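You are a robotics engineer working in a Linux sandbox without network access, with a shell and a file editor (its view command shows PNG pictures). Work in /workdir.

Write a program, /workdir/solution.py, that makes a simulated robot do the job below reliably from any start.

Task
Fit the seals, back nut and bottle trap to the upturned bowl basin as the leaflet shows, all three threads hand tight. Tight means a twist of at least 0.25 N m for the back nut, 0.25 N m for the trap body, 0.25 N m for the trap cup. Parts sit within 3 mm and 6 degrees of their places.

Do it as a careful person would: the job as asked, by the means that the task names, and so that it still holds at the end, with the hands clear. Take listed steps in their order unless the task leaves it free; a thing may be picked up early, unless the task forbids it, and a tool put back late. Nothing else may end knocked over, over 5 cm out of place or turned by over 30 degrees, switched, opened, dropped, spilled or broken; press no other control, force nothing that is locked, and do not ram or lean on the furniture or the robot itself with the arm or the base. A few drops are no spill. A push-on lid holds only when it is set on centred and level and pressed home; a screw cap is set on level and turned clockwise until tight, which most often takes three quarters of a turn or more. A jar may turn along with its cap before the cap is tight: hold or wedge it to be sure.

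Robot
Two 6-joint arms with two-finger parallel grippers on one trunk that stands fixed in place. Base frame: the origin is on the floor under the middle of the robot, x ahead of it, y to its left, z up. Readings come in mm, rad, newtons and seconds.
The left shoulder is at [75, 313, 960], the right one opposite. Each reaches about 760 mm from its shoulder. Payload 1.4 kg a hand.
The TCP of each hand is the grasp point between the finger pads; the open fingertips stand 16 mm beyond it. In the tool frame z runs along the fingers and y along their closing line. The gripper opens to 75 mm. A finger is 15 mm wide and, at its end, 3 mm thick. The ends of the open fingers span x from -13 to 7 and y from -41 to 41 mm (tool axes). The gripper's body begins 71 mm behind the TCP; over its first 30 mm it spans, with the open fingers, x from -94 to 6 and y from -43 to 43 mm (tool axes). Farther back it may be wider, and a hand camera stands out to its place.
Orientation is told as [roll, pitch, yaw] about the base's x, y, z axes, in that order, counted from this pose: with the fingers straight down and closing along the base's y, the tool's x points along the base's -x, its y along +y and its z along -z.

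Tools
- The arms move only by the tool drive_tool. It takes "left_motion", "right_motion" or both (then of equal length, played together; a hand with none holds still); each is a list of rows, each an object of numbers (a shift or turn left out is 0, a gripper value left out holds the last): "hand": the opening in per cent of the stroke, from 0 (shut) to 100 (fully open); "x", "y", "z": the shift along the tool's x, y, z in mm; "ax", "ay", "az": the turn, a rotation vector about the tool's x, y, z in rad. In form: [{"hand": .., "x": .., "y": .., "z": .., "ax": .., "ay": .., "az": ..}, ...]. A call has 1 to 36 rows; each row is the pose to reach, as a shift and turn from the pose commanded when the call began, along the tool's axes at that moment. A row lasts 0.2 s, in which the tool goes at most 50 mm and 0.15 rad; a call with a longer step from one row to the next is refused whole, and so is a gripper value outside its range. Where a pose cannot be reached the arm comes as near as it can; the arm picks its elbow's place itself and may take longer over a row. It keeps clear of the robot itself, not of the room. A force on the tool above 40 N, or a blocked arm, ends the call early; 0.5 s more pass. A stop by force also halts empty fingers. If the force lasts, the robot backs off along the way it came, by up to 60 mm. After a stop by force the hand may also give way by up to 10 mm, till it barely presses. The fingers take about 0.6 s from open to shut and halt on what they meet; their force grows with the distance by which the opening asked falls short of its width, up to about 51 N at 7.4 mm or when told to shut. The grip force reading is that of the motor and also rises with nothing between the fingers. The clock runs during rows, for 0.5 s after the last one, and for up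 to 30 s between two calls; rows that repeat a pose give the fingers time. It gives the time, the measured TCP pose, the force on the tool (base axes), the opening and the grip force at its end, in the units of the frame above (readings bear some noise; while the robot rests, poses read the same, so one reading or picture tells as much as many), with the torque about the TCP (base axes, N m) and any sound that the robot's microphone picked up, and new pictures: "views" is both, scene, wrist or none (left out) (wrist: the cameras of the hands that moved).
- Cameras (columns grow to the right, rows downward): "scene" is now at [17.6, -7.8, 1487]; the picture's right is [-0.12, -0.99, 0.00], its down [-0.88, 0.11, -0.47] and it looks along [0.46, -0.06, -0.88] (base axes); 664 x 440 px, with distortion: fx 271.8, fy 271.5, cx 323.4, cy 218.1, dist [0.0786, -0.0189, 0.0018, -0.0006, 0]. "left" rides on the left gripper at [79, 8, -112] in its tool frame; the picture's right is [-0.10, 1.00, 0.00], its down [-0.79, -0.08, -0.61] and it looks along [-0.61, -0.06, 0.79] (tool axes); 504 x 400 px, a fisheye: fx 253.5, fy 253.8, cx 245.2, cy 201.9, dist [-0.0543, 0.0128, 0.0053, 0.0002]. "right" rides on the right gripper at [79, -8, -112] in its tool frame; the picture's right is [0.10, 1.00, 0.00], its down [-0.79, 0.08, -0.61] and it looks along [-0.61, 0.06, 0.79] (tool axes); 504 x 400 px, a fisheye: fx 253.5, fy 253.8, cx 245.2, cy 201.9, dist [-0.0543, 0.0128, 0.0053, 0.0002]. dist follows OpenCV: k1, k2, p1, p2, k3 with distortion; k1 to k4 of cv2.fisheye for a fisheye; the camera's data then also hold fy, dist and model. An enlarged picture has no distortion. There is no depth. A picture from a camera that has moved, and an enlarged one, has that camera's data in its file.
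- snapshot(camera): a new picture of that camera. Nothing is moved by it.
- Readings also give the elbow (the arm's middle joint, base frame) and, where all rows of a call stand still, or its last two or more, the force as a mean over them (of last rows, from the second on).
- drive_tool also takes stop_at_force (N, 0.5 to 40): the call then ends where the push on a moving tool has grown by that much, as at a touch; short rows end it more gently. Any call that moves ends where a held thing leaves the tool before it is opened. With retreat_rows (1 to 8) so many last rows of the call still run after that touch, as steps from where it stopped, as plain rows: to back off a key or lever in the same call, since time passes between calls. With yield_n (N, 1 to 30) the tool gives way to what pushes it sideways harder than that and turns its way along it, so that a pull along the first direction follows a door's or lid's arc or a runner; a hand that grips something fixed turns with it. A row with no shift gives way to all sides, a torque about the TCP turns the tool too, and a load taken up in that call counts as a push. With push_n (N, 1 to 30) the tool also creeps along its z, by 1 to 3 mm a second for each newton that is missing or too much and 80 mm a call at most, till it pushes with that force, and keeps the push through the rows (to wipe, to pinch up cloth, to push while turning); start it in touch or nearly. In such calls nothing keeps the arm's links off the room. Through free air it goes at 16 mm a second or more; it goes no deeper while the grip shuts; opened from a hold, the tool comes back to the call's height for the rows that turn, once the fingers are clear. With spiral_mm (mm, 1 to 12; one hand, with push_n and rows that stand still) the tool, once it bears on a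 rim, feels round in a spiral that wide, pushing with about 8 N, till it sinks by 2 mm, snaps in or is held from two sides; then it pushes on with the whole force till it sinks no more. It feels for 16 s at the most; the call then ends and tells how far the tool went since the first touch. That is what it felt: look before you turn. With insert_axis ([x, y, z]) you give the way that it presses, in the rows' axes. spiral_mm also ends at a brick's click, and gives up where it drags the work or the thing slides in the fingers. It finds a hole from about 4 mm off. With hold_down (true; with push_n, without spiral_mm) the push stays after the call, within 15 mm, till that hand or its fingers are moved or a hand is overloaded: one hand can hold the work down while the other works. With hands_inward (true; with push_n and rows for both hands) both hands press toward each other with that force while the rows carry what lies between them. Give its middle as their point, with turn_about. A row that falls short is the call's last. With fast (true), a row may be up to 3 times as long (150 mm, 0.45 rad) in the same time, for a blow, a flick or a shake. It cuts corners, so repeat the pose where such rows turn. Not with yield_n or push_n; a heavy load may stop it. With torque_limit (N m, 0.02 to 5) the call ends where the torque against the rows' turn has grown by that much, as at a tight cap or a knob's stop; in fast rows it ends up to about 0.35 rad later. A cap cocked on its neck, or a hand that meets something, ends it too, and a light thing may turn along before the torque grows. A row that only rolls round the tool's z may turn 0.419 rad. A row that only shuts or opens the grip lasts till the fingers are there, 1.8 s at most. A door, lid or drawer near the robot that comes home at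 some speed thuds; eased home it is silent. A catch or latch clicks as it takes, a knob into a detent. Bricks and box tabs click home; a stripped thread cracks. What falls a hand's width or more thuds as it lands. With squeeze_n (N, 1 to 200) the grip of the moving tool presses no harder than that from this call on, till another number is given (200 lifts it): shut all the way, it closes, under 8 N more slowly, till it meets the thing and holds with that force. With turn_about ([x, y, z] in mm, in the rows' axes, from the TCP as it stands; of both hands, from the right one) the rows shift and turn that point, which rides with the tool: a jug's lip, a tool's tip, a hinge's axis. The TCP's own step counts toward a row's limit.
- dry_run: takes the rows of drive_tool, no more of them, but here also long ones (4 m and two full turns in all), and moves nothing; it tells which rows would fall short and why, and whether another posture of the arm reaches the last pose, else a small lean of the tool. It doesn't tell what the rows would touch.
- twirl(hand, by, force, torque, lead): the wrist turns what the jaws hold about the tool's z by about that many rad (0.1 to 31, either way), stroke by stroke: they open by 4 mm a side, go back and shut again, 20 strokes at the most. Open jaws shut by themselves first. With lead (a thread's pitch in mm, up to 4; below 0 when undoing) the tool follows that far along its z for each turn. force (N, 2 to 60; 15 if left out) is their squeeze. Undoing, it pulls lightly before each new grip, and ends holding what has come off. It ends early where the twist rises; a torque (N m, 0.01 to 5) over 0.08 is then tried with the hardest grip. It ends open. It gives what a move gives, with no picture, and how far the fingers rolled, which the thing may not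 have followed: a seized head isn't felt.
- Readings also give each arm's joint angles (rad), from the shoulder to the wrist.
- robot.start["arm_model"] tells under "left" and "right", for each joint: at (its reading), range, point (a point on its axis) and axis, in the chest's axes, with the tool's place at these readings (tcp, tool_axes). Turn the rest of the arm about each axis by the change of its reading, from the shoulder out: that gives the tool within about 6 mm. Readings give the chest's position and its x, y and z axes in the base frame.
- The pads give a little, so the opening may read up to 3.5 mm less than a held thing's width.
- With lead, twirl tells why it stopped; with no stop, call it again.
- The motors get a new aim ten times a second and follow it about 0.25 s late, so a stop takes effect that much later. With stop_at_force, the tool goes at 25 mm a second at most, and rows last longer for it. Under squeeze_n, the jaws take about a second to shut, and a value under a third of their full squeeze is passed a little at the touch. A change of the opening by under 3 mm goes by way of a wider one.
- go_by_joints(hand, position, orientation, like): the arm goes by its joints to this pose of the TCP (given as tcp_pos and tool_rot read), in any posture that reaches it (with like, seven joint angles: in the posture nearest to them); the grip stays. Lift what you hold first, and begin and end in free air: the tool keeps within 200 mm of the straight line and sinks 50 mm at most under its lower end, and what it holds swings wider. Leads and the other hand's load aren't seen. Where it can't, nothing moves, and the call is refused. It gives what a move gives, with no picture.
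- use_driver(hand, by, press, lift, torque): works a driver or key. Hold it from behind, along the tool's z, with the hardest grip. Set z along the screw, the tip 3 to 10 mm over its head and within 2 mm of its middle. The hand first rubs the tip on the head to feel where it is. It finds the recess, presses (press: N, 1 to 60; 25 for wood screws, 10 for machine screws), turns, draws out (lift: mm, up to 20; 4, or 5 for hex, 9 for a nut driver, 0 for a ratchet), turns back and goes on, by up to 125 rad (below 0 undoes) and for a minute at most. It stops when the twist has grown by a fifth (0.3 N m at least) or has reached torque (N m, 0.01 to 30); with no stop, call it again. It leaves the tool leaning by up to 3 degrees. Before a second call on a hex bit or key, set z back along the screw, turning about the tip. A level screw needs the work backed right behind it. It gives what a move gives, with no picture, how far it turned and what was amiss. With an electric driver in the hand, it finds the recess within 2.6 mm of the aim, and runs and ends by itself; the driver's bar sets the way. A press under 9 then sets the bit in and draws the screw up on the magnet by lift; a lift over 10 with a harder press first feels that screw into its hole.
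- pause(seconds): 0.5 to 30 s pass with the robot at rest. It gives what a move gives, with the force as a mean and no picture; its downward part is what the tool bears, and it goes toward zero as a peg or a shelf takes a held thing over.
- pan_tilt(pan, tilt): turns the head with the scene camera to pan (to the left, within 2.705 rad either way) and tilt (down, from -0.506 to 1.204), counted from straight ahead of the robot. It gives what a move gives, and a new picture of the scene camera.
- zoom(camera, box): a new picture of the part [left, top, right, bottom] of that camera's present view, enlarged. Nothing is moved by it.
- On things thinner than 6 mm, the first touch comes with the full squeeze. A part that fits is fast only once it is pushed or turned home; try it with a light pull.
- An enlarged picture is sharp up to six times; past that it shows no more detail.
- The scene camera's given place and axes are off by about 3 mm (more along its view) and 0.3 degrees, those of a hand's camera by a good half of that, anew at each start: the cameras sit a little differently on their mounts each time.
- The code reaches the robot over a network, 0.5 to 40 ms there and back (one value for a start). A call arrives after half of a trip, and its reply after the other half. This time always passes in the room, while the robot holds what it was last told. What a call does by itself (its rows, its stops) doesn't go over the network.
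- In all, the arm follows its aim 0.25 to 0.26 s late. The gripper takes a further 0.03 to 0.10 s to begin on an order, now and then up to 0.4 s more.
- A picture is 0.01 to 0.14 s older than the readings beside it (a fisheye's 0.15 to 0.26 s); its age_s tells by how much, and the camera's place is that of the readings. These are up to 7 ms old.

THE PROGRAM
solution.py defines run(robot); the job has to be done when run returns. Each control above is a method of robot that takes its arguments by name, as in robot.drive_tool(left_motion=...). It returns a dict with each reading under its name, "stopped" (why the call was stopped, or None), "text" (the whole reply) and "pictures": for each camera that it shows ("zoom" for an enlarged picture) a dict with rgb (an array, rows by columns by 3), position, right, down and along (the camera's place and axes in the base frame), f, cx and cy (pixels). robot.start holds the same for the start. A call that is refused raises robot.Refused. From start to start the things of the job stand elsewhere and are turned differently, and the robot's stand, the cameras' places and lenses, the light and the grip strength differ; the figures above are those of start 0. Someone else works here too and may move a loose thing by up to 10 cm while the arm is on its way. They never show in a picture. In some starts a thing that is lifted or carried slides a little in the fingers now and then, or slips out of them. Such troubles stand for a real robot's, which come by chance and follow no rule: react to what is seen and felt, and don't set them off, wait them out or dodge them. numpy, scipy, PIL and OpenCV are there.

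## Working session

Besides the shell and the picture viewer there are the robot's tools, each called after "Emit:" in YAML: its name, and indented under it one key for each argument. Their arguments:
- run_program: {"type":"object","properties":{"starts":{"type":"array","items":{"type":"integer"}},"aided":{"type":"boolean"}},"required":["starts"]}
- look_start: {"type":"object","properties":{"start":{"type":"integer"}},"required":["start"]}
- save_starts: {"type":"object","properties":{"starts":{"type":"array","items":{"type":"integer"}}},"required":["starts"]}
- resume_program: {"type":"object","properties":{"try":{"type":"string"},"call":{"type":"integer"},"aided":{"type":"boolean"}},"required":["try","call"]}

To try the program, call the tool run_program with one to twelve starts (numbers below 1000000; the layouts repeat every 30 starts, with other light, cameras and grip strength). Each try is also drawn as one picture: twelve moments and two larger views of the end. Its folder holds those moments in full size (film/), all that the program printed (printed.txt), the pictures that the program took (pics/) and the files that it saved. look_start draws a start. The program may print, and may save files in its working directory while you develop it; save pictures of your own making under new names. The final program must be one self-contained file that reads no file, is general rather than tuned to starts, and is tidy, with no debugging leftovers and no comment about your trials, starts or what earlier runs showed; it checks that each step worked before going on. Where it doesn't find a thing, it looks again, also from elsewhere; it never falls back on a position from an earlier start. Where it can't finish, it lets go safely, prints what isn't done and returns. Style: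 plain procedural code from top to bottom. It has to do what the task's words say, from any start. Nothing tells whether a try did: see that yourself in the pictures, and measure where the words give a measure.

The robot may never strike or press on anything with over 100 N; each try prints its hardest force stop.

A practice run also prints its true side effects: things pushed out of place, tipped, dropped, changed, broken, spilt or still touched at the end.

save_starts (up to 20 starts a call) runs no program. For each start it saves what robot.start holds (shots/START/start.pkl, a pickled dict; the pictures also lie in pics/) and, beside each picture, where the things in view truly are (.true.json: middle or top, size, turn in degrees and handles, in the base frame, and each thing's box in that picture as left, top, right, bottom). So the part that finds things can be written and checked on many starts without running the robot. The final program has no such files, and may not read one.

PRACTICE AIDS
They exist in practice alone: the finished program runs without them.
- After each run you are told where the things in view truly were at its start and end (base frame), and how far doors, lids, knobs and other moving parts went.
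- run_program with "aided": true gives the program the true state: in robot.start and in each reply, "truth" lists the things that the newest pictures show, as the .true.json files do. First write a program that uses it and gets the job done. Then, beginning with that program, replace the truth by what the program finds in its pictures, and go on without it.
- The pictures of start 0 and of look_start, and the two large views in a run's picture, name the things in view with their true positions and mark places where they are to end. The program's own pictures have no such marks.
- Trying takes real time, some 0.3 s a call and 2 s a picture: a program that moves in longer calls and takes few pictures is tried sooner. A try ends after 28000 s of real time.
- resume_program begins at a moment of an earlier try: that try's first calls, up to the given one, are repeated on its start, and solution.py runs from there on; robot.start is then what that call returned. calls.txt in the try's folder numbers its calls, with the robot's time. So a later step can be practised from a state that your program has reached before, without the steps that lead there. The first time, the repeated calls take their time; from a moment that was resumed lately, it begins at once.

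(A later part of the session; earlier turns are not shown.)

Emit:
run_program:
  starts: [220,239,213,214,216,217,219,221,222,225,226,235]
  aided: true

```text
start 220: the program ran to its end; ended at 433 s after 181 calls; force stops 0; side effects: none; picture: runs/028_start220/film.png
truly, at the start (base frame, mm): thick seal middle [557.0, 237.0, 729.0], turned -32.0 degrees; slip washer middle [364.0, 186.0, 742.0], turned -84.0 degrees; stepped washer middle [372.0, 112.0, 745.0], turned -84.0 degrees; dip tube middle [566.0, -576.0, 756.0], turned -81.0 degrees; cup seal middle [380.0, 37.0, 742.0], turned -84.0 degrees; back nut middle [669.0, 86.0, 731.0], turned 125.0 degrees; trap body middle [541.0, -482.0, 758.0], turned 88.0 degrees; trap cup middle [637.0, -430.0, 751.0], turned 104.0 degrees; washer board middle [372.0, 112.0, 732.0], turned -84.0 degrees
truly, at the end (base frame, mm): thick seal middle [535.0, -150.0, 804.0], turned -62.0 degrees; slip washer middle [364.0, 186.0, 742.0], turned -84.0 degrees; stepped washer middle [372.0, 112.0, 745.0], turned -84.0 degrees; dip tube middle [566.0, -576.0, 756.0], turned -81.0 degrees; cup seal middle [380.0, 37.0, 742.0], turned -84.0 degrees; back nut middle [669.0, 86.0, 731.0], turned 125.0 degrees; trap body middle [541.0, -482.0, 758.0], turned 88.0 degrees; trap cup middle [637.0, -430.0, 751.0], turned 104.0 degrees
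Trying to fit the slip washer: the arm is held up.
Trying to fit the slip washer: the arm is held up.
Trying to fit the slip washer: the arm is held up.
Trying to fit the slip washer: the arm is held up.
Trying to fit the slip washer: the arm is held up.
Not done: fit the slip washer, fit the back nut, tighten the back nut, fit the stepped washer, fit the trap body, tighten the trap body, fit the dip tube, fit the cup seal, fit the trap cup, tighten the trap cup.

start 239: the program ran to its end; ended at 1363 s after 634 calls; force stops 0; side effects: none; picture: runs/028_start239/film.png
truly, at the start (base frame, mm): thick seal middle [412.0, 195.0, 729.0], turned -64.0 degrees; slip washer middle [212.0, 258.0, 742.0], turned -46.0 degrees; stepped washer middle [264.0, 204.0, 745.0], turned -46.0 degrees; dip tube middle [358.0, -77.0, 756.0], turned -135.0 degrees; cup seal middle [316.0, 149.0, 742.0], turned -46.0 degrees; back nut middle [284.0, 37.0, 731.0], turned 126.0 degrees; trap body middle [699.0, -133.0, 758.0], turned -178.0 degrees; trap cup middle [684.0, -262.0, 751.0], turned -130.0 degrees; washer board middle [264.0, 204.0, 732.0], turned -46.0 degrees; bowl basin middle [520.0, 25.0, 782.0], turned -45.0 degrees
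truly, at the end (base frame, mm): thick seal middle [518.0, 25.0, 803.0], turned -93.0 degrees; slip washer middle [518.0, 24.0, 810.0], turned 19.0 degrees; stepped washer middle [519.0, 25.0, 837.0], turned 3.0 degrees; dip tube middle [519.0, 24.0, 892.0], turned -137.0 degrees; cup seal middle [519.0, 25.0, 883.0], turned -87.0 degrees; back nut middle [519.0, 25.0, 818.0], turned 168.0 degrees; trap body middle [521.0, 19.0, 864.0], turned -166.0 degrees; trap cup middle [519.0, 25.0, 911.0], turned -99.0 degrees; washer board middle [264.0, 204.0, 732.0], turned -46.0 degrees
All parts are seen in their seats, and all three threads were felt to be tight.

start 213: the program ran to its end; ended at 1332 s after 619 calls; force stops 0; side effects: none; picture: runs/028_start213/film.png
truly, at the start (base frame, mm): thick seal middle [363.0, 267.0, 729.0], turned 111.0 degrees; slip washer middle [493.0, 230.0, 742.0], turned -90.0 degrees; stepped washer middle [493.0, 155.0, 745.0], turned -90.0 degrees; dip tube middle [531.0, -361.0, 756.0], turned -78.0 degrees; cup seal middle [492.0, 80.0, 742.0], turned -90.0 degrees; back nut middle [623.0, 81.0, 731.0], turned -108.0 degrees; trap body middle [607.0, -295.0, 758.0], turned -173.0 degrees; trap cup middle [463.0, -281.0, 751.0], turned 127.0 degrees; bowl basin middle [535.0, -100.0, 782.0], turned -90.0 degrees; washer board middle [493.0, 155.0, 732.0], turned -90.0 degrees
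truly, at the end (base frame, mm): thick seal middle [534.0, -101.0, 803.0], turned 110.0 degrees; slip washer middle [534.0, -101.0, 810.0], turned -86.0 degrees; stepped washer middle [534.0, -100.0, 837.0], turned -121.0 degrees; dip tube middle [533.0, -101.0, 892.0], turned -49.0 degrees; cup seal middle [535.0, -100.0, 883.0], turned -127.0 degrees; back nut middle [534.0, -100.0, 818.0], turned -140.0 degrees; trap body middle [536.0, -106.0, 864.0], turned -161.0 degrees; trap cup middle [534.0, -100.0, 911.0], turned 154.0 degrees
Trying to fit the trap cup: it isn't where it lay.
All parts are seen in their seats, and all three threads were felt to be tight.

start 214: the program ran to its end; ended at 1603 s after 806 calls; force stops 0; side effects: none; picture: runs/028_start214/film.png
truly, at the start (base frame, mm): thick seal middle [613.0, 222.0, 729.0], turned 76.0 degrees; slip washer middle [390.0, 255.0, 742.0], turned -53.0 degrees; stepped washer middle [436.0, 195.0, 745.0], turned -53.0 degrees; dip tube middle [546.0, -258.0, 756.0], turned 0.0 degrees; cup seal middle [481.0, 136.0, 742.0], turned -53.0 degrees; back nut middle [632.0, 125.0, 731.0], turned -50.0 degrees; trap body middle [484.0, -354.0, 758.0], turned -1.0 degrees; trap cup middle [350.0, -338.0, 751.0], turned 154.0 degrees; washer board middle [436.0, 195.0, 732.0], turned -53.0 degrees; bowl basin middle [535.0, -100.0, 782.0], turned -90.0 degrees
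truly, at the end (base frame, mm): thick seal middle [534.0, -101.0, 803.0], turned 74.0 degrees; slip washer middle [535.0, -100.0, 810.0], turned -86.0 degrees; stepped washer middle [535.0, -100.0, 837.0], turned -74.0 degrees; dip tube middle [536.0, -101.0, 892.0], turned -41.0 degrees; cup seal middle [534.0, -100.0, 883.0], turned -36.0 degrees; back nut middle [535.0, -100.0, 818.0], turned -80.0 degrees; trap body middle [533.0, -94.0, 864.0], turned 21.0 degrees; trap cup middle [535.0, -100.0, 911.0], turned 178.0 degrees
Trying to fit the thick seal: it has swung too far in the fingers.
Trying to fit the back nut: stopped in row 8 (left hand): the held thing left the tool; the commanded pose is now the measured one.
Trying to fit the back nut: the arm is held up.
All parts are seen in their seats, and all three threads were felt to be tight.

start 216: the program ran to its end; ended at 1432 s after 707 calls; force stops 0; side effects: none; picture: runs/028_start216/film.png
truly, at the start (base frame, mm): thick seal middle [647.0, 118.0, 729.0], turned 129.0 degrees; slip washer middle [467.0, 194.0, 742.0], turned -93.0 degrees; stepped washer middle [463.0, 119.0, 745.0], turned -93.0 degrees; dip tube middle [437.0, -342.0, 756.0], turned -98.0 degrees; cup seal middle [459.0, 45.0, 742.0], turned -93.0 degrees; back nut middle [562.0, 218.0, 731.0], turned 82.0 degrees; trap body middle [428.0, -545.0, 758.0], turned -10.0 degrees; trap cup middle [678.0, -361.0, 751.0], turned 64.0 degrees; washer board middle [463.0, 119.0, 732.0], turned -93.0 degrees
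truly, at the end (base frame, mm): thick seal middle [585.0, -150.0, 803.0], turned 118.0 degrees; slip washer middle [585.0, -150.0, 810.0], turned -127.0 degrees; stepped washer middle [584.0, -150.0, 837.0], turned -124.0 degrees; dip tube middle [585.0, -150.0, 892.0], turned -69.0 degrees; cup seal middle [585.0, -151.0, 883.0], turned -117.0 degrees; back nut middle [584.0, -150.0, 818.0], turned 42.0 degrees; trap body middle [581.0, -145.0, 864.0], turned 29.0 degrees; trap cup middle [584.0, -150.0, 911.0], turned 84.0 degrees
All parts are seen in their seats, and all three threads were felt to be tight.

start 217: the program ran to its end; ended at 1322 s after 665 calls; force stops 0; side effects: none; picture: runs/028_start217/film.png
truly, at the start (base frame, mm): thick seal middle [674.0, 319.0, 729.0], turned 10.0 degrees; slip washer middle [469.0, 308.0, 742.0], turned -86.0 degrees; stepped washer middle [473.0, 233.0, 745.0], turned -86.0 degrees; dip tube middle [364.0, -259.0, 756.0], turned 67.0 degrees; cup seal middle [478.0, 158.0, 742.0], turned -86.0 degrees; back nut middle [376.0, 229.0, 731.0], turned 11.0 degrees; trap body middle [578.0, -234.0, 758.0], turned 170.0 degrees; trap cup middle [571.0, -371.0, 751.0], turned -106.0 degrees; bowl basin middle [535.0, -50.0, 782.0], turned -90.0 degrees; washer board middle [473.0, 233.0, 732.0], turned -86.0 degrees
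truly, at the end (base frame, mm): thick seal middle [534.0, -50.0, 803.0], turned -31.0 degrees; slip washer middle [534.0, -50.0, 810.0], turned -86.0 degrees; stepped washer middle [534.0, -50.0, 837.0], turned -78.0 degrees; dip tube middle [535.0, -50.0, 892.0], turned 85.0 degrees; cup seal middle [535.0, -50.0, 883.0], turned -108.0 degrees; back nut middle [534.0, -50.0, 818.0], turned -17.0 degrees; trap body middle [535.0, -56.0, 864.0], turned -178.0 degrees; trap cup middle [534.0, -50.0, 911.0], turned -76.0 degrees
All parts are seen in their seats, and all three threads were felt to be tight.

start 219: the program ran to its end; ended at 1244 s after 576 calls; force stops 0; side effects: none; picture: runs/028_start219/film.png
truly, at the start (base frame, mm): thick seal middle [373.0, 169.0, 729.0], turned -126.0 degrees; slip washer middle [489.0, 153.0, 742.0], turned -89.0 degrees; stepped washer middle [491.0, 78.0, 745.0], turned -89.0 degrees; dip tube middle [507.0, -568.0, 756.0], turned 143.0 degrees; cup seal middle [492.0, 3.0, 742.0], turned -89.0 degrees; back nut middle [614.0, 79.0, 731.0], turned -143.0 degrees; trap body middle [355.0, -216.0, 758.0], turned 115.0 degrees; trap cup middle [578.0, -478.0, 751.0], turned -13.0 degrees; bowl basin middle [535.0, -200.0, 782.0], turned -90.0 degrees; washer board middle [491.0, 78.0, 732.0], turned -89.0 degrees
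truly, at the end (base frame, mm): thick seal middle [535.0, -200.0, 803.0], turned -177.0 degrees; slip washer middle [534.0, -200.0, 810.0], turned -135.0 degrees; stepped washer middle [534.0, -201.0, 837.0], turned -139.0 degrees; dip tube middle [535.0, -200.0, 892.0], turned 180.0 degrees; cup seal middle [535.0, -200.0, 883.0], turned -116.0 degrees; back nut middle [535.0, -200.0, 818.0], turned 92.0 degrees; trap body middle [528.0, -201.0, 864.0], turned 96.0 degrees; trap cup middle [535.0, -200.0, 911.0], turned 6.0 degrees
Trying to fit the back nut: stopped in row 12 (left hand): the held thing left the tool; the commanded pose is now the measured one.
All parts are seen in their seats, and all three threads were felt to be tight.

start 221: the program ran to its end; ended at 1235 s after 559 calls; force stops 0; side effects: none; picture: runs/028_start221/film.png
truly, at the start (base frame, mm): thick seal middle [541.0, 290.0, 729.0], turned 5.0 degrees; slip washer middle [423.0, 129.0, 742.0], turned -84.0 degrees; stepped washer middle [430.0, 54.0, 745.0], turned -84.0 degrees; dip tube middle [459.0, -481.0, 756.0], turned 158.0 degrees; cup seal middle [437.0, -20.0, 742.0], turned -84.0 degrees; back nut middle [677.0, 207.0, 731.0], turned 101.0 degrees; trap body middle [524.0, -373.0, 758.0], turned -111.0 degrees; trap cup middle [622.0, -389.0, 751.0], turned 131.0 degrees; bowl basin middle [535.0, -200.0, 782.0], turned -90.0 degrees; washer board middle [430.0, 54.0, 732.0], turned -84.0 degrees
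truly, at the end (base frame, mm): thick seal middle [535.0, -200.0, 803.0], turned -67.0 degrees; slip washer middle [533.0, -200.0, 810.0], turned -136.0 degrees; stepped washer middle [534.0, -200.0, 837.0], turned -135.0 degrees; dip tube middle [535.0, -201.0, 892.0], turned -172.0 degrees; cup seal middle [534.0, -200.0, 883.0], turned -116.0 degrees; back nut middle [534.0, -200.0, 818.0], turned 32.0 degrees; trap body middle [540.0, -203.0, 864.0], turned -120.0 degrees; trap cup middle [534.0, -200.0, 911.0], turned 142.0 degrees
All parts are seen in their seats, and all three threads were felt to be tight.

start 222: the program ran to its end; ended at 1310 s after 594 calls; force stops 0; side effects: none; picture: runs/028_start222/film.png
truly, at the start (base frame, mm): thick seal middle [370.0, 80.0, 729.0], turned -21.0 degrees; slip washer middle [487.0, 300.0, 742.0], turned -85.0 degrees; stepped washer middle [493.0, 225.0, 745.0], turned -85.0 degrees; dip tube middle [497.0, -279.0, 756.0], turned 85.0 degrees; cup seal middle [499.0, 151.0, 742.0], turned -85.0 degrees; back nut middle [384.0, 177.0, 731.0], turned 134.0 degrees; trap body middle [453.0, -368.0, 758.0], turned 40.0 degrees; trap cup middle [483.0, -482.0, 751.0], turned -38.0 degrees; bowl basin middle [535.0, -100.0, 782.0], turned -90.0 degrees; washer board middle [493.0, 225.0, 732.0], turned -85.0 degrees
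truly, at the end (base frame, mm): thick seal middle [534.0, -101.0, 803.0], turned -51.0 degrees; slip washer middle [534.0, -101.0, 810.0], turned -87.0 degrees; dip tube middle [534.0, -100.0, 892.0], turned 104.0 degrees; cup seal middle [534.0, -101.0, 883.0], turned -116.0 degrees; back nut middle [534.0, -100.0, 818.0], turned 103.0 degrees; trap body middle [529.0, -97.0, 864.0], turned 62.0 degrees; trap cup middle [534.0, -100.0, 911.0], turned 0.0 degrees
All parts are seen in their seats, and all three threads were felt to be tight.

start 225: the program ran to its end; ended at 1238 s after 580 calls; force stops 0; side effects: none; picture: runs/028_start225/film.png
truly, at the start (base frame, mm): thick seal middle [678.0, 240.0, 729.0], turned -136.0 degrees; slip washer middle [399.0, 327.0, 742.0], turned -87.0 degrees; stepped washer middle [404.0, 252.0, 745.0], turned -87.0 degrees; dip tube middle [437.0, -289.0, 756.0], turned 164.0 degrees; cup seal middle [408.0, 177.0, 742.0], turned -87.0 degrees; back nut middle [564.0, 130.0, 731.0], turned 3.0 degrees; trap body middle [518.0, -420.0, 758.0], turned 37.0 degrees; trap cup middle [510.0, -279.0, 751.0], turned -100.0 degrees; washer board middle [404.0, 252.0, 732.0], turned -87.0 degrees; bowl basin middle [535.0, -50.0, 782.0], turned -90.0 degrees
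truly, at the end (base frame, mm): thick seal middle [534.0, -51.0, 803.0], turned -167.0 degrees; slip washer middle [534.0, -51.0, 810.0], turned -86.0 degrees; stepped washer middle [534.0, -51.0, 837.0], turned -78.0 degrees; dip tube middle [534.0, -51.0, 892.0], turned -167.0 degrees; cup seal middle [533.0, -51.0, 883.0], turned -117.0 degrees; back nut middle [534.0, -51.0, 818.0], turned -20.0 degrees; trap body middle [528.0, -49.0, 864.0], turned 78.0 degrees; trap cup middle [534.0, -51.0, 911.0], turned -79.0 degrees; washer board middle [404.0, 252.0, 732.0], turned -87.0 degrees
All parts are seen in their seats, and all three threads were felt to be tight.

start 226: the program ran to its end; ended at 312 s after 169 calls; force stops 0; side effects: none; picture: runs/028_start226/film.png
truly, at the start (base frame, mm): thick seal middle [374.0, 315.0, 729.0], turned 14.0 degrees; slip washer middle [510.0, 317.0, 742.0], turned -71.0 degrees; stepped washer middle [534.0, 246.0, 745.0], turned -71.0 degrees; dip tube middle [517.0, -274.0, 756.0], turned 97.0 degrees; cup seal middle [558.0, 175.0, 742.0], turned -71.0 degrees; back nut middle [703.0, 130.0, 731.0], turned 137.0 degrees; trap body middle [437.0, -323.0, 758.0], turned 180.0 degrees; trap cup middle [365.0, -189.0, 751.0], turned -106.0 degrees; bowl basin middle [535.0, -100.0, 782.0], turned -90.0 degrees
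truly, at the end (base frame, mm): thick seal middle [535.0, -100.0, 804.0], turned -7.0 degrees; slip washer middle [536.0, -100.0, 810.0], turned -85.0 degrees; stepped washer middle [534.0, 246.0, 745.0], turned -71.0 degrees; dip tube middle [517.0, -274.0, 756.0], turned 97.0 degrees; cup seal middle [558.0, 175.0, 742.0], turned -71.0 degrees; back nut middle [785.0, 125.0, 731.0], turned 137.0 degrees; trap body middle [437.0, -323.0, 758.0], turned 180.0 degrees; trap cup middle [365.0, -189.0, 751.0], turned -106.0 degrees
Trying to fit the back nut: it isn't where it lay.
Trying to fit the back nut: neither arm can bring it to the basin.
Trying to fit the back nut: neither arm can bring it to the basin.
Trying to fit the back nut: neither arm can bring it to the basin.
Trying to fit the back nut: neither arm can bring it to the basin.
Not done: fit the back nut, tighten the back nut, fit the stepped washer, fit the trap body, tighten the trap body, fit the dip tube, fit the cup seal, fit the trap cup, tighten the trap cup.

start 235: the program ran to its end; ended at 1257 s after 582 calls; force stops 0; side effects: none; picture: runs/028_start235/film.png
truly, at the start (base frame, mm): thick seal middle [370.0, -16.0, 729.0], turned -42.0 degrees; slip washer middle [473.0, 136.0, 742.0], turned -90.0 degrees; stepped washer middle [473.0, 61.0, 745.0], turned -90.0 degrees; dip tube middle [546.0, -431.0, 756.0], turned 33.0 degrees; cup seal middle [472.0, -14.0, 742.0], turned -90.0 degrees; back nut middle [677.0, 179.0, 731.0], turned 175.0 degrees; trap body middle [529.0, -630.0, 758.0], turned -103.0 degrees; trap cup middle [353.0, -443.0, 751.0], turned 170.0 degrees; bowl basin middle [535.0, -200.0, 782.0], turned -90.0 degrees; washer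 board middle [473.0, 61.0, 732.0], turned -90.0 degrees
truly, at the end (base frame, mm): thick seal middle [535.0, -200.0, 803.0], turned -72.0 degrees; slip washer middle [534.0, -200.0, 810.0], turned -136.0 degrees; stepped washer middle [534.0, -201.0, 837.0], turned -131.0 degrees; dip tube middle [535.0, -201.0, 892.0], turned 60.0 degrees; cup seal middle [535.0, -200.0, 883.0], turned -119.0 degrees; back nut middle [535.0, -200.0, 818.0], turned 152.0 degrees; trap body middle [540.0, -198.0, 864.0], turned -64.0 degrees; trap cup middle [535.0, -200.0, 911.0], turned -163.0 degrees
All parts are seen in their seats, and all three threads were felt to be tight.
```

```bash
cd /workdir/dev && ls && wc -l p[0-9]_*.py && cat p4_arm.py p5_motion.py
```

```text
an.py
b1.py
b2.py
bak18
bak19
base0.py
base1.py
build.sh
bundle.py
cal1.py
cal2.py
cal3.py
cal_0.pkl
cal_18.pkl
dims.py
e1.py
e10.py
e11.py
e2.py
e3.py
e4.py
e5.py
e6.py
e7.py
e8.py
e9.py
ed.py
ex.py
k1.py
k2.py
k3.py
k4.py
kin.py
kin0.py
lib.py
meas.py
mkstate.py
mv.py
ok.py
old7.txt
old8.txt
p1_geom.py
p2_shapes.py
p3_vision.py
p4_arm.py
p5_motion.py
p6_survey.py
p7_plan.py
p8_job.py
q1.py
q2.py
q3.py
q4.py
q5.py
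reach.py
rec.py
s1.py
sm.py
st.py
stub.py
t1.py
t2.py
t3.py
t4.py
t5.py
t6.py
t7.py
t8.py
tj.py
vis0.py
vn.py
w1.py
w2.py
w3.py
w4.py
w5.py
w6.py
w7.py
w8.py
   80 p1_geom.py
   96 p2_shapes.py
  235 p3_vision.py
   50 p4_arm.py
  223 p5_motion.py
  195 p6_survey.py
  169 p7_plan.py
  490 p8_job.py
 1538 total
# ---------------------------------------------------------------- the arms

ARM_FOOT = {"left": np.array([60.0, 300.0, 960.0]), "right": np.array([60.0, -300.0, 960.0])}
SHOULDER, UPPER_ARM, FOREARM, WRIST, HAND = 20.0, 264.0, np.array([245.0, 0, 60]), 74.0, np.array([44.0, 0, 166.3])
JOINT_LOW = np.array([-2.58, -1.53, 0.03, -1.53, 0.03, -2.05])
JOINT_HIGH = np.array([2.58, 2.05, 3.05, 1.53, 3.10, 2.05])
FINGERS_DOWN = np.diag([-1.0, 1.0, -1.0])
LINK_MASS = np.array([0.0, 1.2, 0.9, 0.45, 0.35, 0.75])
MEAN_TORQUES = np.array([0.0, 9.5, 4.7, 0.5, 0.0, 0.0])


def chain(hand, joints):
    """The tool's pose, and a point and an axis for each of the six joints."""
    a = turn(z=joints[0])
    b = a @ turn(y=joints[1])
    c = b @ turn(y=joints[2] - math.pi / 2)
    d = c @ turn(y=joints[3] - math.pi / 2)
    tool = d @ turn(x=math.pi / 2 - joints[4]) @ turn(z=-joints[5]) @ FINGERS_DOWN
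    points = np.cumsum([ARM_FOOT[hand], a[:, 0] * SHOULDER, b[:, 2] * UPPER_ARM, c @ FOREARM,
                        -d[:, 2] * WRIST, np.zeros(3)], 0)
    axes = np.array([UP, a[:, 1], a[:, 1], a[:, 1], -d[:, 0], tool[:, 2]])
    return frame(points[5] + tool @ HAND, tool), points, axes


def joints_for(hand, pose):
    """Joint angles for a tool pose, and the room (mm) left to the arm's reach and joint limits."""
    wrist = apply(pose, -HAND) - ARM_FOOT[hand]
    base = math.atan2(wrist[1], wrist[0])
    rest = turn(z=-base) @ pose[:3, :3] @ FINGERS_DOWN
    pitch = math.atan2(rest[0, 2], rest[2, 2])
    out = math.hypot(wrist[0], wrist[1]) + WRIST * math.sin(pitch) - SHOULDER
    up = wrist[2] + WRIST * math.cos(pitch)
    lower = length(FOREARM)
    room = UPPER_ARM + lower - math.hypot(out, up)
    span = min(max(math.hypot(out, up), 20), UPPER_ARM + lower - 0.01)
    shoulder = math.atan2(out, up) - math.acos((UPPER_ARM ** 2 + span ** 2 - lower ** 2) / (2 * UPPER_ARM * span))
    elbow = (math.pi + math.atan2(FOREARM[2], FOREARM[0])
             - math.acos((UPPER_ARM ** 2 + lower ** 2 - span ** 2) / (2 * UPPER_ARM * lower)))
    joints = np.array([base, shoulder, elbow, pitch - shoulder - elbow + math.pi,
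                       math.acos(min(1.0, max(-1.0, -rest[1, 2]))), -math.atan2(rest[1, 0], rest[1, 1])])
    return joints, min(room, 100 * min((joints - JOINT_LOW).min(), (JOINT_HIGH - joints).min()))


def weight_torques(tool, points, axes):
    """The torque (N m) that the links' weight puts on each joint."""
    middles = np.vstack([(points[:5] + points[1:]) / 2, apply(tool, (-38, 0, -95))])
    levers = np.triu(np.ones((6, 6)))[:, :, None] * (middles - points[:, None])
    return (np.cross(np.einsum("jkc,k->jc", levers, LINK_MASS), -UP * 0.00981) * axes).sum(1)


# ---------------------------------------------------------------- moving an arm

# The play between each motor and its link, and the lead of the aim that takes it up.
PLAY = np.array([0.11, 0.0, 0.0, 0.05, 0.14, 0.12]) * DEG
PLAY_LEAD = np.array([0.15, 1.0, 1.0, 0.8, 0.45, 0.5]) * DEG
FRICTION_LAG = np.array([[-0.38, -1.3, -1.05, -0.8, -0.7, -0.65], [0.38, 1.25, 0.8, 0.8, 0.7, 0.65]]) * DEG
STIFFNESS = np.array([80.0, 80.0, 80.0, 10.0, 10.0, 10.0])
WEIGHTS = {None: 0.0, "back nut": 0.7, "trap body": 2.0, "trap cup": 1.6}
# Doubts about an arm: joint zeros, joint sag per N m, the foot's place.
ARM_DOUBT = np.r_[np.array([1.0, 1.5, 1.8, 2.0, 1.4, 1.8, 0, 0.15, 0.5, 1.0, 0.7, 0]) * DEG, 5, 5, 6]


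def new_arm(robot, hand):
    """All that is known of one arm; terms correct its readings and are learnt as it looks."""
    rotation = Rotation.from_euler("xyz", robot.start[hand + "_tool_rot"]).as_matrix() @ FINGERS_DOWN
    tool = frame(robot.start[hand + "_tcp_pos"], rotation)
    lens = robot.start["pictures"][hand]
    joints = joints_for(hand, tool)[0]
    arm = {"robot": robot, "hand": hand, "lens": lens, "mount": inverse(tool) @ camera_pose(lens),
           "aim": joints, "read": joints, "slack": np.zeros(6), "lag": FRICTION_LAG.copy(),
           "terms": np.zeros(15), "doubt": np.diag(ARM_DOUBT ** 2), "idle twists": [0.15],
           "calibrated": False, "parked": True, "load": None, "hold": None}
    take_readings(arm, robot.start)
    return arm


def take_readings(arm, reply):
    read = np.delete(np.array(reply[arm["hand"] + "_joint angles"], float), 2)
    if arm["hand"] == "left":
        read = read * [-1, 1, 1, 1, -1, -1] + [0, 0, 0, 0, math.pi, 0]
    trailing = np.clip(arm["slack"][0] - read[0] + arm["read"][0], -PLAY[0], PLAY[0])
    arm["slack"] = np.r_[trailing, (-PLAY * np.clip((arm["aim"] - read) / PLAY_LEAD, -1, 1))[1:]]
    arm["read"], arm["opening"] = read, reply[arm["hand"] + "_gripper_width"]
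    arm["reply"] = reply


def bend(arm, joints, terms):
    """How far the joints truly stand from their readings."""
    return terms[:6] + terms[6:12] * (weight_torques(*chain(arm["hand"], joints)) - MEAN_TORQUES)


def joints_now(arm, terms=None):
    return arm["read"] + arm["slack"] + bend(arm, arm["read"], arm["terms"] if terms is None else terms)


def tool_now(arm, terms=None):
    terms = arm["terms"] if terms is None else terms
    return frame(terms[12:15]) @ chain(arm["hand"], joints_now(arm, terms))[0]


def camera_now(arm, terms=None):
    return tool_now(arm, terms) @ arm["mount"]


def joints_at(arm, pose):
    return joints_for(arm["hand"], frame(-arm["terms"][12:15]) @ pose)[0]


def room_at(arm, pose):
    return joints_for(arm["hand"], frame(-arm["terms"][12:15]) @ pose)[1]


def tool_at(arm, joints):
    return frame(arm["terms"][12:15]) @ chain(arm["hand"], joints)[0]


def push_lead(arm, joints, push=0.0):
    """The lead of the aim that bears the hand's load and makes the fingertips push with a force (N, base axes)."""
    tool, points, axes = chain(arm["hand"], joints)
    force = UP * WEIGHTS.get(arm["load"], 0.25) + push
    return (np.cross(apply(tool, (0, 0, 10)) - points, force / 1000) * axes).sum(1) / STIFFNESS


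def resting(arm, aim, place):
    """The aim taken back so near to the joints' place that friction holds them still."""
    middle = place + arm["lag"].mean(0) + push_lead(arm, place)
    return np.clip(aim, middle + 0.4 * FRICTION_LAG[0], middle + 0.4 * FRICTION_LAG[1])


def anchor_aim(arm):
    """Give the arm an absolute aim at which it stays put, as rows only count from the last one."""
    aim = np.clip(resting(arm, arm["aim"], arm["read"]), JOINT_LOW, JOINT_HIGH)
    tool = chain(arm["hand"], aim)[0]
    angles = Rotation.from_matrix(tool[:3, :3] @ FINGERS_DOWN).as_euler("xyz")
    with contextlib.suppress(arm["robot"].Refused):
        reply = arm["robot"].go_by_joints(hand=arm["hand"], position=tool[:3, 3].tolist(), orientation=angles.tolist(),
                                          like=list(arm["reply"][arm["hand"] + "_joint angles"]))
        arm["aim"] = aim
        take_readings(arm, reply)


def send(arm, aims, grip=None, **options):
    """Play a list of joint aims as rows; gives True if a torque limit ended them, and raises at any other stop."""
    poses, last = [], arm["aim"]
    for aim in np.clip(aims, JOINT_LOW, JOINT_HIGH):
        step = gap(chain(arm["hand"], last)[0], chain(arm["hand"], aim)[0])
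        count = int(max(length(step[:3]) / 42, length(step[3:]) / 0.13, abs(aim - last).max() / 0.2)) + 1
        poses += list(np.linspace(last, aim, count + 1)[1:])
        last = aim
    for first in range(0, len(poses), 36):
        back, rows = inverse(chain(arm["hand"], arm["aim"])[0]), []
        for aim in poses[first:first + 36]:
            step = gap(np.eye(4), back @ chain(arm["hand"], aim)[0])
            rows.append(dict(zip(("x", "y", "z", "ax", "ay", "az"), step.tolist())))
            if grip is not None:
                rows[-1]["hand"] = min(100.0, grip / 0.75)
        reply = arm["robot"].drive_tool(**{arm["hand"] + "_motion": rows}, **options)
        arm["aim"] = aim
        take_readings(arm, reply)
        if reply["stopped"] or "out of reach" in reply["text"]:
            say('STOP', reply["stopped"], [l for l in reply["text"].split('\n') if 'reach' in l])
            arm["aim"] = arm["read"]
            anchor_aim(arm)
            if "torque_limit" in options and "torque" in (reply["stopped"] or ""):
                return True
            raise RuntimeError(reply["stopped"] or "the arm can't get there")
    return False


def follow(arm, path, push=0.0, rest=False, **options):
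    """Run through true joint angles, leading each joint by the lag that its friction causes.

    Gives whether a torque limit ended it, and for each joint the place it was sent to and the way it last went.
    """
    place, aims, ways = joints_now(arm), [], np.zeros(6)
    still = resting(arm, arm["aim"], arm["read"]) - push_lead(arm, place)
    for joints in path:
        moving = abs(joints - place) > 0.12 * DEG
        ways = np.where(moving, np.sign(joints - place), ways)
        lead = np.where(ways > 0, arm["lag"][1], arm["lag"][0])
        if not aims:
            aims.append(np.where(moving, arm["read"] + lead, still) + push_lead(arm, place))
        place = np.where(moving, joints, place)
        motors = np.where(ways != 0, place - bend(arm, place, arm["terms"]) + ways * PLAY, arm["read"])
        aims.append(np.where(ways != 0, motors + lead, still) + push_lead(arm, place, push))
    stopped = send(arm, aims + aims[-1:] * 2 + [resting(arm, aims[-1], motors)] * rest, **options)
    if len(path) > 8 and ways[0]:
        arm["slack"][0] = -ways[0] * PLAY[0]
    return stopped, place, ways


def drive(arm, path, **options):
    """Follow a path through free air to rest, see that the arm got there, and learn the lags from where it ends."""
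    for _ in range(2):
        _, place, ways = follow(arm, path, rest=True, **options)
        end = tool_at(arm, place)
        if length(gap(tool_now(arm), end)[:3]) < 15:
            arm["lag"] += 0.2 * np.clip(place - joints_now(arm), -0.6 * DEG, 0.6 * DEG) * [ways < 0, ways > 0]
            arm["lag"] = np.clip(arm["lag"], FRICTION_LAG[0] * [[1.5], [-0.45]], FRICTION_LAG[1] * [[-0.45], [1.5]])
            say('  far', gap(tool_now(arm), end)[:3]) if length(gap(tool_now(arm), end)[:3]) > 9 else None
            return
        say('  FAR', gap(tool_now(arm), end)[:3], np.degrees(place - joints_now(arm)))
        anchor_aim(arm)
        path = line(arm, end, 8)
    raise RuntimeError("the arm is held up")


def line(arm, end, pace=25.0, start=None):
    """Joint angles along the straight line to a tool pose, at most pace (mm) apart."""
    start = tool_now(arm) if start is None else start
    step = gap(start, end)
    count = int(max(length(step[:3]) / pace, length(step[3:]) / (0.005 * pace))) + 1
    return [joints_at(arm, nudged(start, step * share)) for share in np.linspace(0, 1, count + 1)[1:]]


def settle(arm, pose, tolerance=0.7, point=(0, 0, 8)):
    """Edge a point of the tool onto its place in a pose by short pulses, mostly of the wrist."""
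    weights = np.array([1, 1, 0.5, 30, 30, 15])
    reluctance = np.diag([400, 170, 130, 25, 25, 60])
    least = np.array([0.15, 0.07, 0.07, 0.06, 0.06, 0.25]) * DEG
    extra = np.zeros((2, 6))
    for _ in range(8):
        now = tool_now(arm)
        miss = gap(now @ frame(point), pose @ frame(point)) * weights
        _, points, axes = chain(arm["hand"], joints_now(arm))
        slopes = np.c_[np.cross(axes, apply(now, point) - points), axes].T * weights[:, None]
        used = np.ones(6, bool)
        for _ in range(3):
            step = np.linalg.lstsq(np.vstack([slopes * used, reluctance]), np.r_[miss, np.zeros(6)], rcond=None)[0]
            used &= abs(step) > least
        if not used.any() or max(length(miss[:3]), length(miss[3:])) < tolerance:
            break
        step, side, before = step * used, np.array([step < 0, step > 0]) & used, joints_now(arm)
        motors = arm["read"] + (arm["slack"] + step + np.sign(step) * PLAY) * used
        aim = np.where(used, motors + ((arm["lag"] + extra) * side).sum(0) + push_lead(arm, before), arm["aim"])
        send(arm, [aim] * (2 if abs(step).max() < 0.25 * DEG else 3) + [resting(arm, aim, motors)])
        share = (joints_now(arm) - before) / np.where(used, step, 1)
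        extra += side * np.sign(step) * np.select([share < 0.4, share > 1.5], [0.15 * DEG, -0.15 * DEG])


def hand_picture(arm, middle, radius):
    """An enlarged picture of a place from the hand camera, which it shows where it is believed to be."""
    camera = camera_now(arm)
    placed = {"position": camera[:3, 3], "right": camera[:3, 0], "down": camera[:3, 1], "along": camera[:3, 2]}
    lens = {**arm["lens"], **placed}
    half = lens["f"] * math.atan(radius / length(middle - camera[:3, 3]))
    size = np.array(lens["rgb"].shape[1::-1])
    centre = np.clip(project(lens, middle), half, size - half)
    reply = arm["robot"].zoom(camera=arm["hand"], box=np.r_[centre - half, centre + half].tolist())
    return {**reply["pictures"]["zoom"], **placed}


def learn(arm, seen, firmness, anchor, noise):
    """Correct an arm's terms by the sight of a level thing known to stand within noise (mm, by axis) of anchor.

    Gives the thing's pose as the corrected arm sees it.
    """
    local = inverse(camera_now(arm)) @ seen

    def error(terms):
        pose = camera_now(arm, terms) @ local
        return np.r_[pose[:3, 3] - anchor, -pose[1, 2], pose[0, 2]]

    blur = np.linalg.inv(firmness + np.diag([0.01, 0.01, 0.01, 30, 30, 30]))[:5, :5]
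    blur += np.diag([*noise, 0.3 * DEG, 0.3 * DEG]) ** 2
    miss = error(arm["terms"])
    slopes = np.array([error(arm["terms"] + 1e-4 * row) - miss for row in np.eye(15)]).T / 1e-4
    gain = arm["doubt"] @ slopes.T @ np.linalg.inv(slopes @ arm["doubt"] @ slopes.T + blur)
    arm["terms"] = arm["terms"] - gain @ miss
    arm["doubt"] = arm["doubt"] - gain @ slopes @ arm["doubt"]
    return camera_now(arm) @ local
```

```bash
cd /workdir/dev && cat p7_plan.py
```

```text
# ---------------------------------------------------------------- choosing grips

# Width between the fingers, and the height of the fingertips over the part's underside.
GRIPS = {"thick seal": (57, 1.0), "slip washer": (57, -3.0), "back nut": (51, 3.5), "stepped washer": (41, 5.7),
         "trap body": (46, 53.5), "dip tube": (29, 47.0), "cup seal": (55, -3.0), "trap cup": (57, 28.0)}
# Heights over the table: of a part's underside at the mouth that it has to pass and where it comes to rest,
# and the lowest that the fingertips may go there.
FITS = {"thick seal": (114, 74, 75.5), "slip washer": (114, 83, 85), "back nut": (114, 94, 88),
        "stepped washer": (114, 107, 114), "trap body": (118, 113.2, 0), "dip tube": (172, 136.3, 174),
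        "cup seal": (172, 155.7, 157.5), "trap cup": (172, 166.7, 0)}
THREADED = ["back nut", "trap body", "trap cup"]
SLIDING = ["thick seal", "slip washer", "cup seal"]
LEAD, THREAD_LENGTH = 2.3 / (2 * math.pi), 6.9
OPEN = 75.0
BEARINGS = np.arange(-150, 151, 10) * DEG
POSTURES = [(hand, tilt) for hand in ARM_FOOT for tilt in np.arange(17.5, 63, 2.5) * DEG]
TABLE_POSTURES = POSTURES + [(hand, tilt) for hand in ARM_FOOT for tilt in np.arange(-25, 15, 5) * DEG]


def tool_for(point, bearing, tilt):
    """The tool pose whose fingertips reach down to a point, closing level about its vertical."""
    rotation = turn(z=bearing) @ turn(y=-tilt) @ FINGERS_DOWN
    tip = rotation @ [7, 0, 16] + 6.5 * max(0.0, 1 - tilt / (45 * DEG)) * turn(z=bearing)[:, 0]
    tip[2] = min(tip[2], rotation[2] @ [-6.5, 0, 13.5])
    return frame(np.asarray(point) - tip, rotation)


def hand_balls(hand, opening=OPEN):
    """Balls (x, y, z, radius) that cover a hand, in tool axes."""
    balls = [(86, 9 if hand == "left" else -9, -122, 20), (45, 0, -125, 20), (-44, 0, -130, 36), (-44, 0, -170, 40)]
    balls += [(x, y, -86, 17) for x in (-80, -44, -8) for y in (-42, 0, 42)]
    for z in (16, 3, -10, -27, -44, -62):
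        back, thick = (np.interp(z, FINGER[:, 0], FINGER[:, column]) for column in (1, 2))
        balls += [(x, side * (opening / 2 + thick), z, 0) for x in (7, (7 + back) / 2, back) for side in (-1, 1)]
    return np.array(balls, float)


def stack_top(world):
    return max([TAIL_TOP] + [pose[2, 3] + SHAPES[name]["height"] for name, pose in world["fitted"].items()])


def on_ribs(world, name):
    return name in world["loose"] and world["loose"][name][2, 3] > world["basin"][2, 3] + BOARD_TOP


def posts(world, without=()):
    """Upright cylinders (x, y, radius, top) that cover what stands on the table."""
    x, y, z = world["basin"][:3, 3]
    rows = [(x, y, r, z + top) for r, top in ((118, 27), (109, 45), (96, 58), (76, 62))]
    if "stack" not in without:
        rows.append((x, y, 44, z + stack_top(world)))
    if not any(on_ribs(world, name) for name in without):
        rows += list(world["board"])
    for name, pose in world["loose"].items():
        if name not in without:
            radius = 40 if name == "trap body" else SHAPES[name]["radius"]
            rows.append((pose[0, 3], pose[1, 3], radius, pose[2, 3] + SHAPES[name]["height"]))
    return np.vstack([rows, world["fixtures"]])


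def clearance(world, hand, joints, balls, cylinders):
    """The least distance from an arm to the cylinders, or from more than its fingers to the table."""
    tool, points, _ = chain(hand, joints)
    links = np.vstack([np.linspace(points[2], points[3], 5), points[4]])
    middles, radii = np.vstack([apply(tool, balls[:, :3]), links]), np.append(balls[:, 3], [42] * 6)
    aside = length(middles[:, None, :2] - cylinders[:, :2]) - cylinders[:, 2]
    above = middles[:, 2:] - cylinders[:, 3]
    apart = np.hypot(np.maximum(aside, 0), np.maximum(above, 0)) + np.minimum(np.maximum(aside, above), 0)
    return min((apart - radii[:, None]).min(), (middles[:, 2] - radii - world["basin"][2, 3] + 6)[radii > 0].min())


def ease(world, hand, points, bearing, tilt, balls, cylinders, ample=35.0):
    """How well an arm can hold its fingertips at these points: 1 with ample room (mm), 0 at its limits."""
    worst = 1.0
    for point in points:
        joints, room = joints_for(hand, tool_for(point, bearing, tilt))
        if room < -4:
            return -1.0
        worst = min(worst, (room - 3) / ample, (clearance(world, hand, joints, balls, cylinders) - 4) / 22)
    return min(worst, worst * (1 - 0.15 * abs(joints[5]) - 0.15 * abs(joints[4] - math.pi / 2)))


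def easiest(world, postures, points, without, bearings=BEARINGS, worths=1.0):
    """For each hand and tilt, the best ease of holding the fingertips at the points, and its bearing."""
    balls, cylinders, found = {hand: hand_balls(hand) for hand in ARM_FOOT}, posts(world, without), {}
    for hand, tilt in postures:
        eases = np.array([ease(world, hand, points, bearing, tilt, balls[hand], cylinders) for bearing in bearings])
        found[hand, tilt] = max(zip(np.minimum(eases, eases * worths), bearings))
    return found


def pick_height(world, name):
    return GRIPS[name][1] if on_ribs(world, name) else max(1.0, GRIPS[name][1])


def ways_to_take(world, name, postures):
    """The nut is taken by its flats, and a washer between the ribs that it lies on."""
    place = world["loose"][name]
    points = [place[:3, 3] + UP * height for height in (pick_height(world, name), SHAPES[name]["height"] + 35)]
    if pick_height(world, name) < 0:
        bearings = world["ribs"] + np.add.outer(np.arange(45, 360, 90), [-25, -18, -10, 0, 10, 18, 25]).ravel() * DEG
        return easiest(world, postures, points, [name], bearings, np.tile([0.5, 0.7, 1, 1, 1, 0.7, 0.5], 4))
    if SHAPES[name]["flats"]:
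        bearings = heading(place) + np.add.outer(np.arange(30, 360, 60), [-16, -8, 0, 8, 16]).ravel() * DEG
        return easiest(world, postures, points, [name], bearings, np.tile([0.4, 0.7, 1, 0.7, 0.4], 6))
    return easiest(world, postures, points, [name])


def ways_to_fit(world, name):
    heights = max(FITS[name][0], stack_top(world)) + 20, FITS[name][1] + 4
    points = [apply(world["basin"], UP * (height + GRIPS[name][1])) for height in heights]
    return {posture: way for posture, way in easiest(world, POSTURES, points, [name, "stack"]).items() if way[0] > 0}


def plan_move(world, name, fitting, busy=None):
    """The best way to take a part straight to the stack: ease, hand, tilt and both bearings."""
    plans = [(min(taking, fitting[hand, tilt][0]), hand, tilt, bearing, fitting[hand, tilt][1])
             for (hand, tilt), (taking, bearing) in ways_to_take(world, name, fitting).items()]
    return max(plans, default=(-1.0, None, 0.0, 0.0, 0.0),
               key=lambda plan: min(plan[0], 0.8) * (1 - 0.8 * abs(plan[2] - 30 * DEG) + 0.08 * (plan[1] == busy)))


def free_spots(world, name, near):
    """Places on the bare table with room for a part, the nearest first."""
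    cylinders, view = posts(world, [name]), world["view"]
    spots = [np.array([x, y, world["basin"][2, 3]]) for x in range(240, 760, 35) for y in range(-630, 631, 35)]
    spots = [spot for spot in spots if (length(cylinders[:, :2] - spot[:2]) - cylinders[:, 2]).min() > 50
             and min(bare_share(view, spot, radius) for radius in (20, 55)) > 0.9]
    return sorted(spots, key=lambda spot: length(spot - near))


def way_to_set_down(world, name, posture, spot):
    return easiest(world, [posture], [spot + UP * (GRIPS[name][1] + up) for up in (1, 40)], [name])[posture]


def plan_relay(world, name, fitting):
    """Where to set a part down on the way, so that it can be taken again in a grip that reaches the stack.

    Gives the hand, tilt and bearing to take it by, the spot, and the bearing there.
    """
    takes = ways_to_take(world, name, TABLE_POSTURES)
    posture = max(takes, key=lambda posture: min(takes[posture][0], 0.6) - 0.25 * abs(posture[1] - 30 * DEG))
    plans, few = [], dict(list(fitting.items())[::2])
    for spot in free_spots(world, name, world["basin"][:3, 3] - [60, 0, 0]) if takes[posture][0] > -0.15 else ():
        setting, bearing = way_to_set_down(world, name, posture, spot)
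        if setting > min(0.1, takes[posture][0]):
            there = {**world, "loose": {**world["loose"], name: frame(spot, turn(z=bearing + 30 * DEG))}}
            plans.append((min(plan_move(there, name, few)[0], setting + 0.3), -len(plans), spot, bearing))
            if plans[-1][0] > 0.7 or len(plans) > 50:
                break
    if not plans or max(plans)[0] <= 0:
        raise RuntimeError("neither arm can bring it to the basin")
    return (*posture, takes[posture][1], *max(plans)[2:])


def plan_strokes(world, name, busy):
    """The best way to turn a part on the stack: hand, tilt, and the bearings where a stroke begins and ends."""
    point = apply(world["basin"], UP * (world["fitted"][name][2, 3] + GRIPS[name][1] - 3))
    cylinders, plans = posts(world, [name, "stack"]), []
    for hand, tilt in POSTURES[::2]:
        balls = hand_balls(hand)
        eases = [ease(world, hand, [point], bearing, tilt, balls, cylinders, 70.0) for bearing in BEARINGS]
        for steps in (6, 12) if SHAPES[name]["flats"] else (4, 6, 9, 12):
            plans += [(min(0.6, *eases[index:index + steps + 1]) * (1 + 0.04 * steps - 0.3 * tilt + 0.1 * (hand == busy)),
                       hand, tilt, BEARINGS[index + steps], BEARINGS[index]) for index in range(len(BEARINGS) - steps)]
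    if max(plans)[0] <= 0:
        raise RuntimeError("neither arm can turn it")
    return max(plans)[1:]
```

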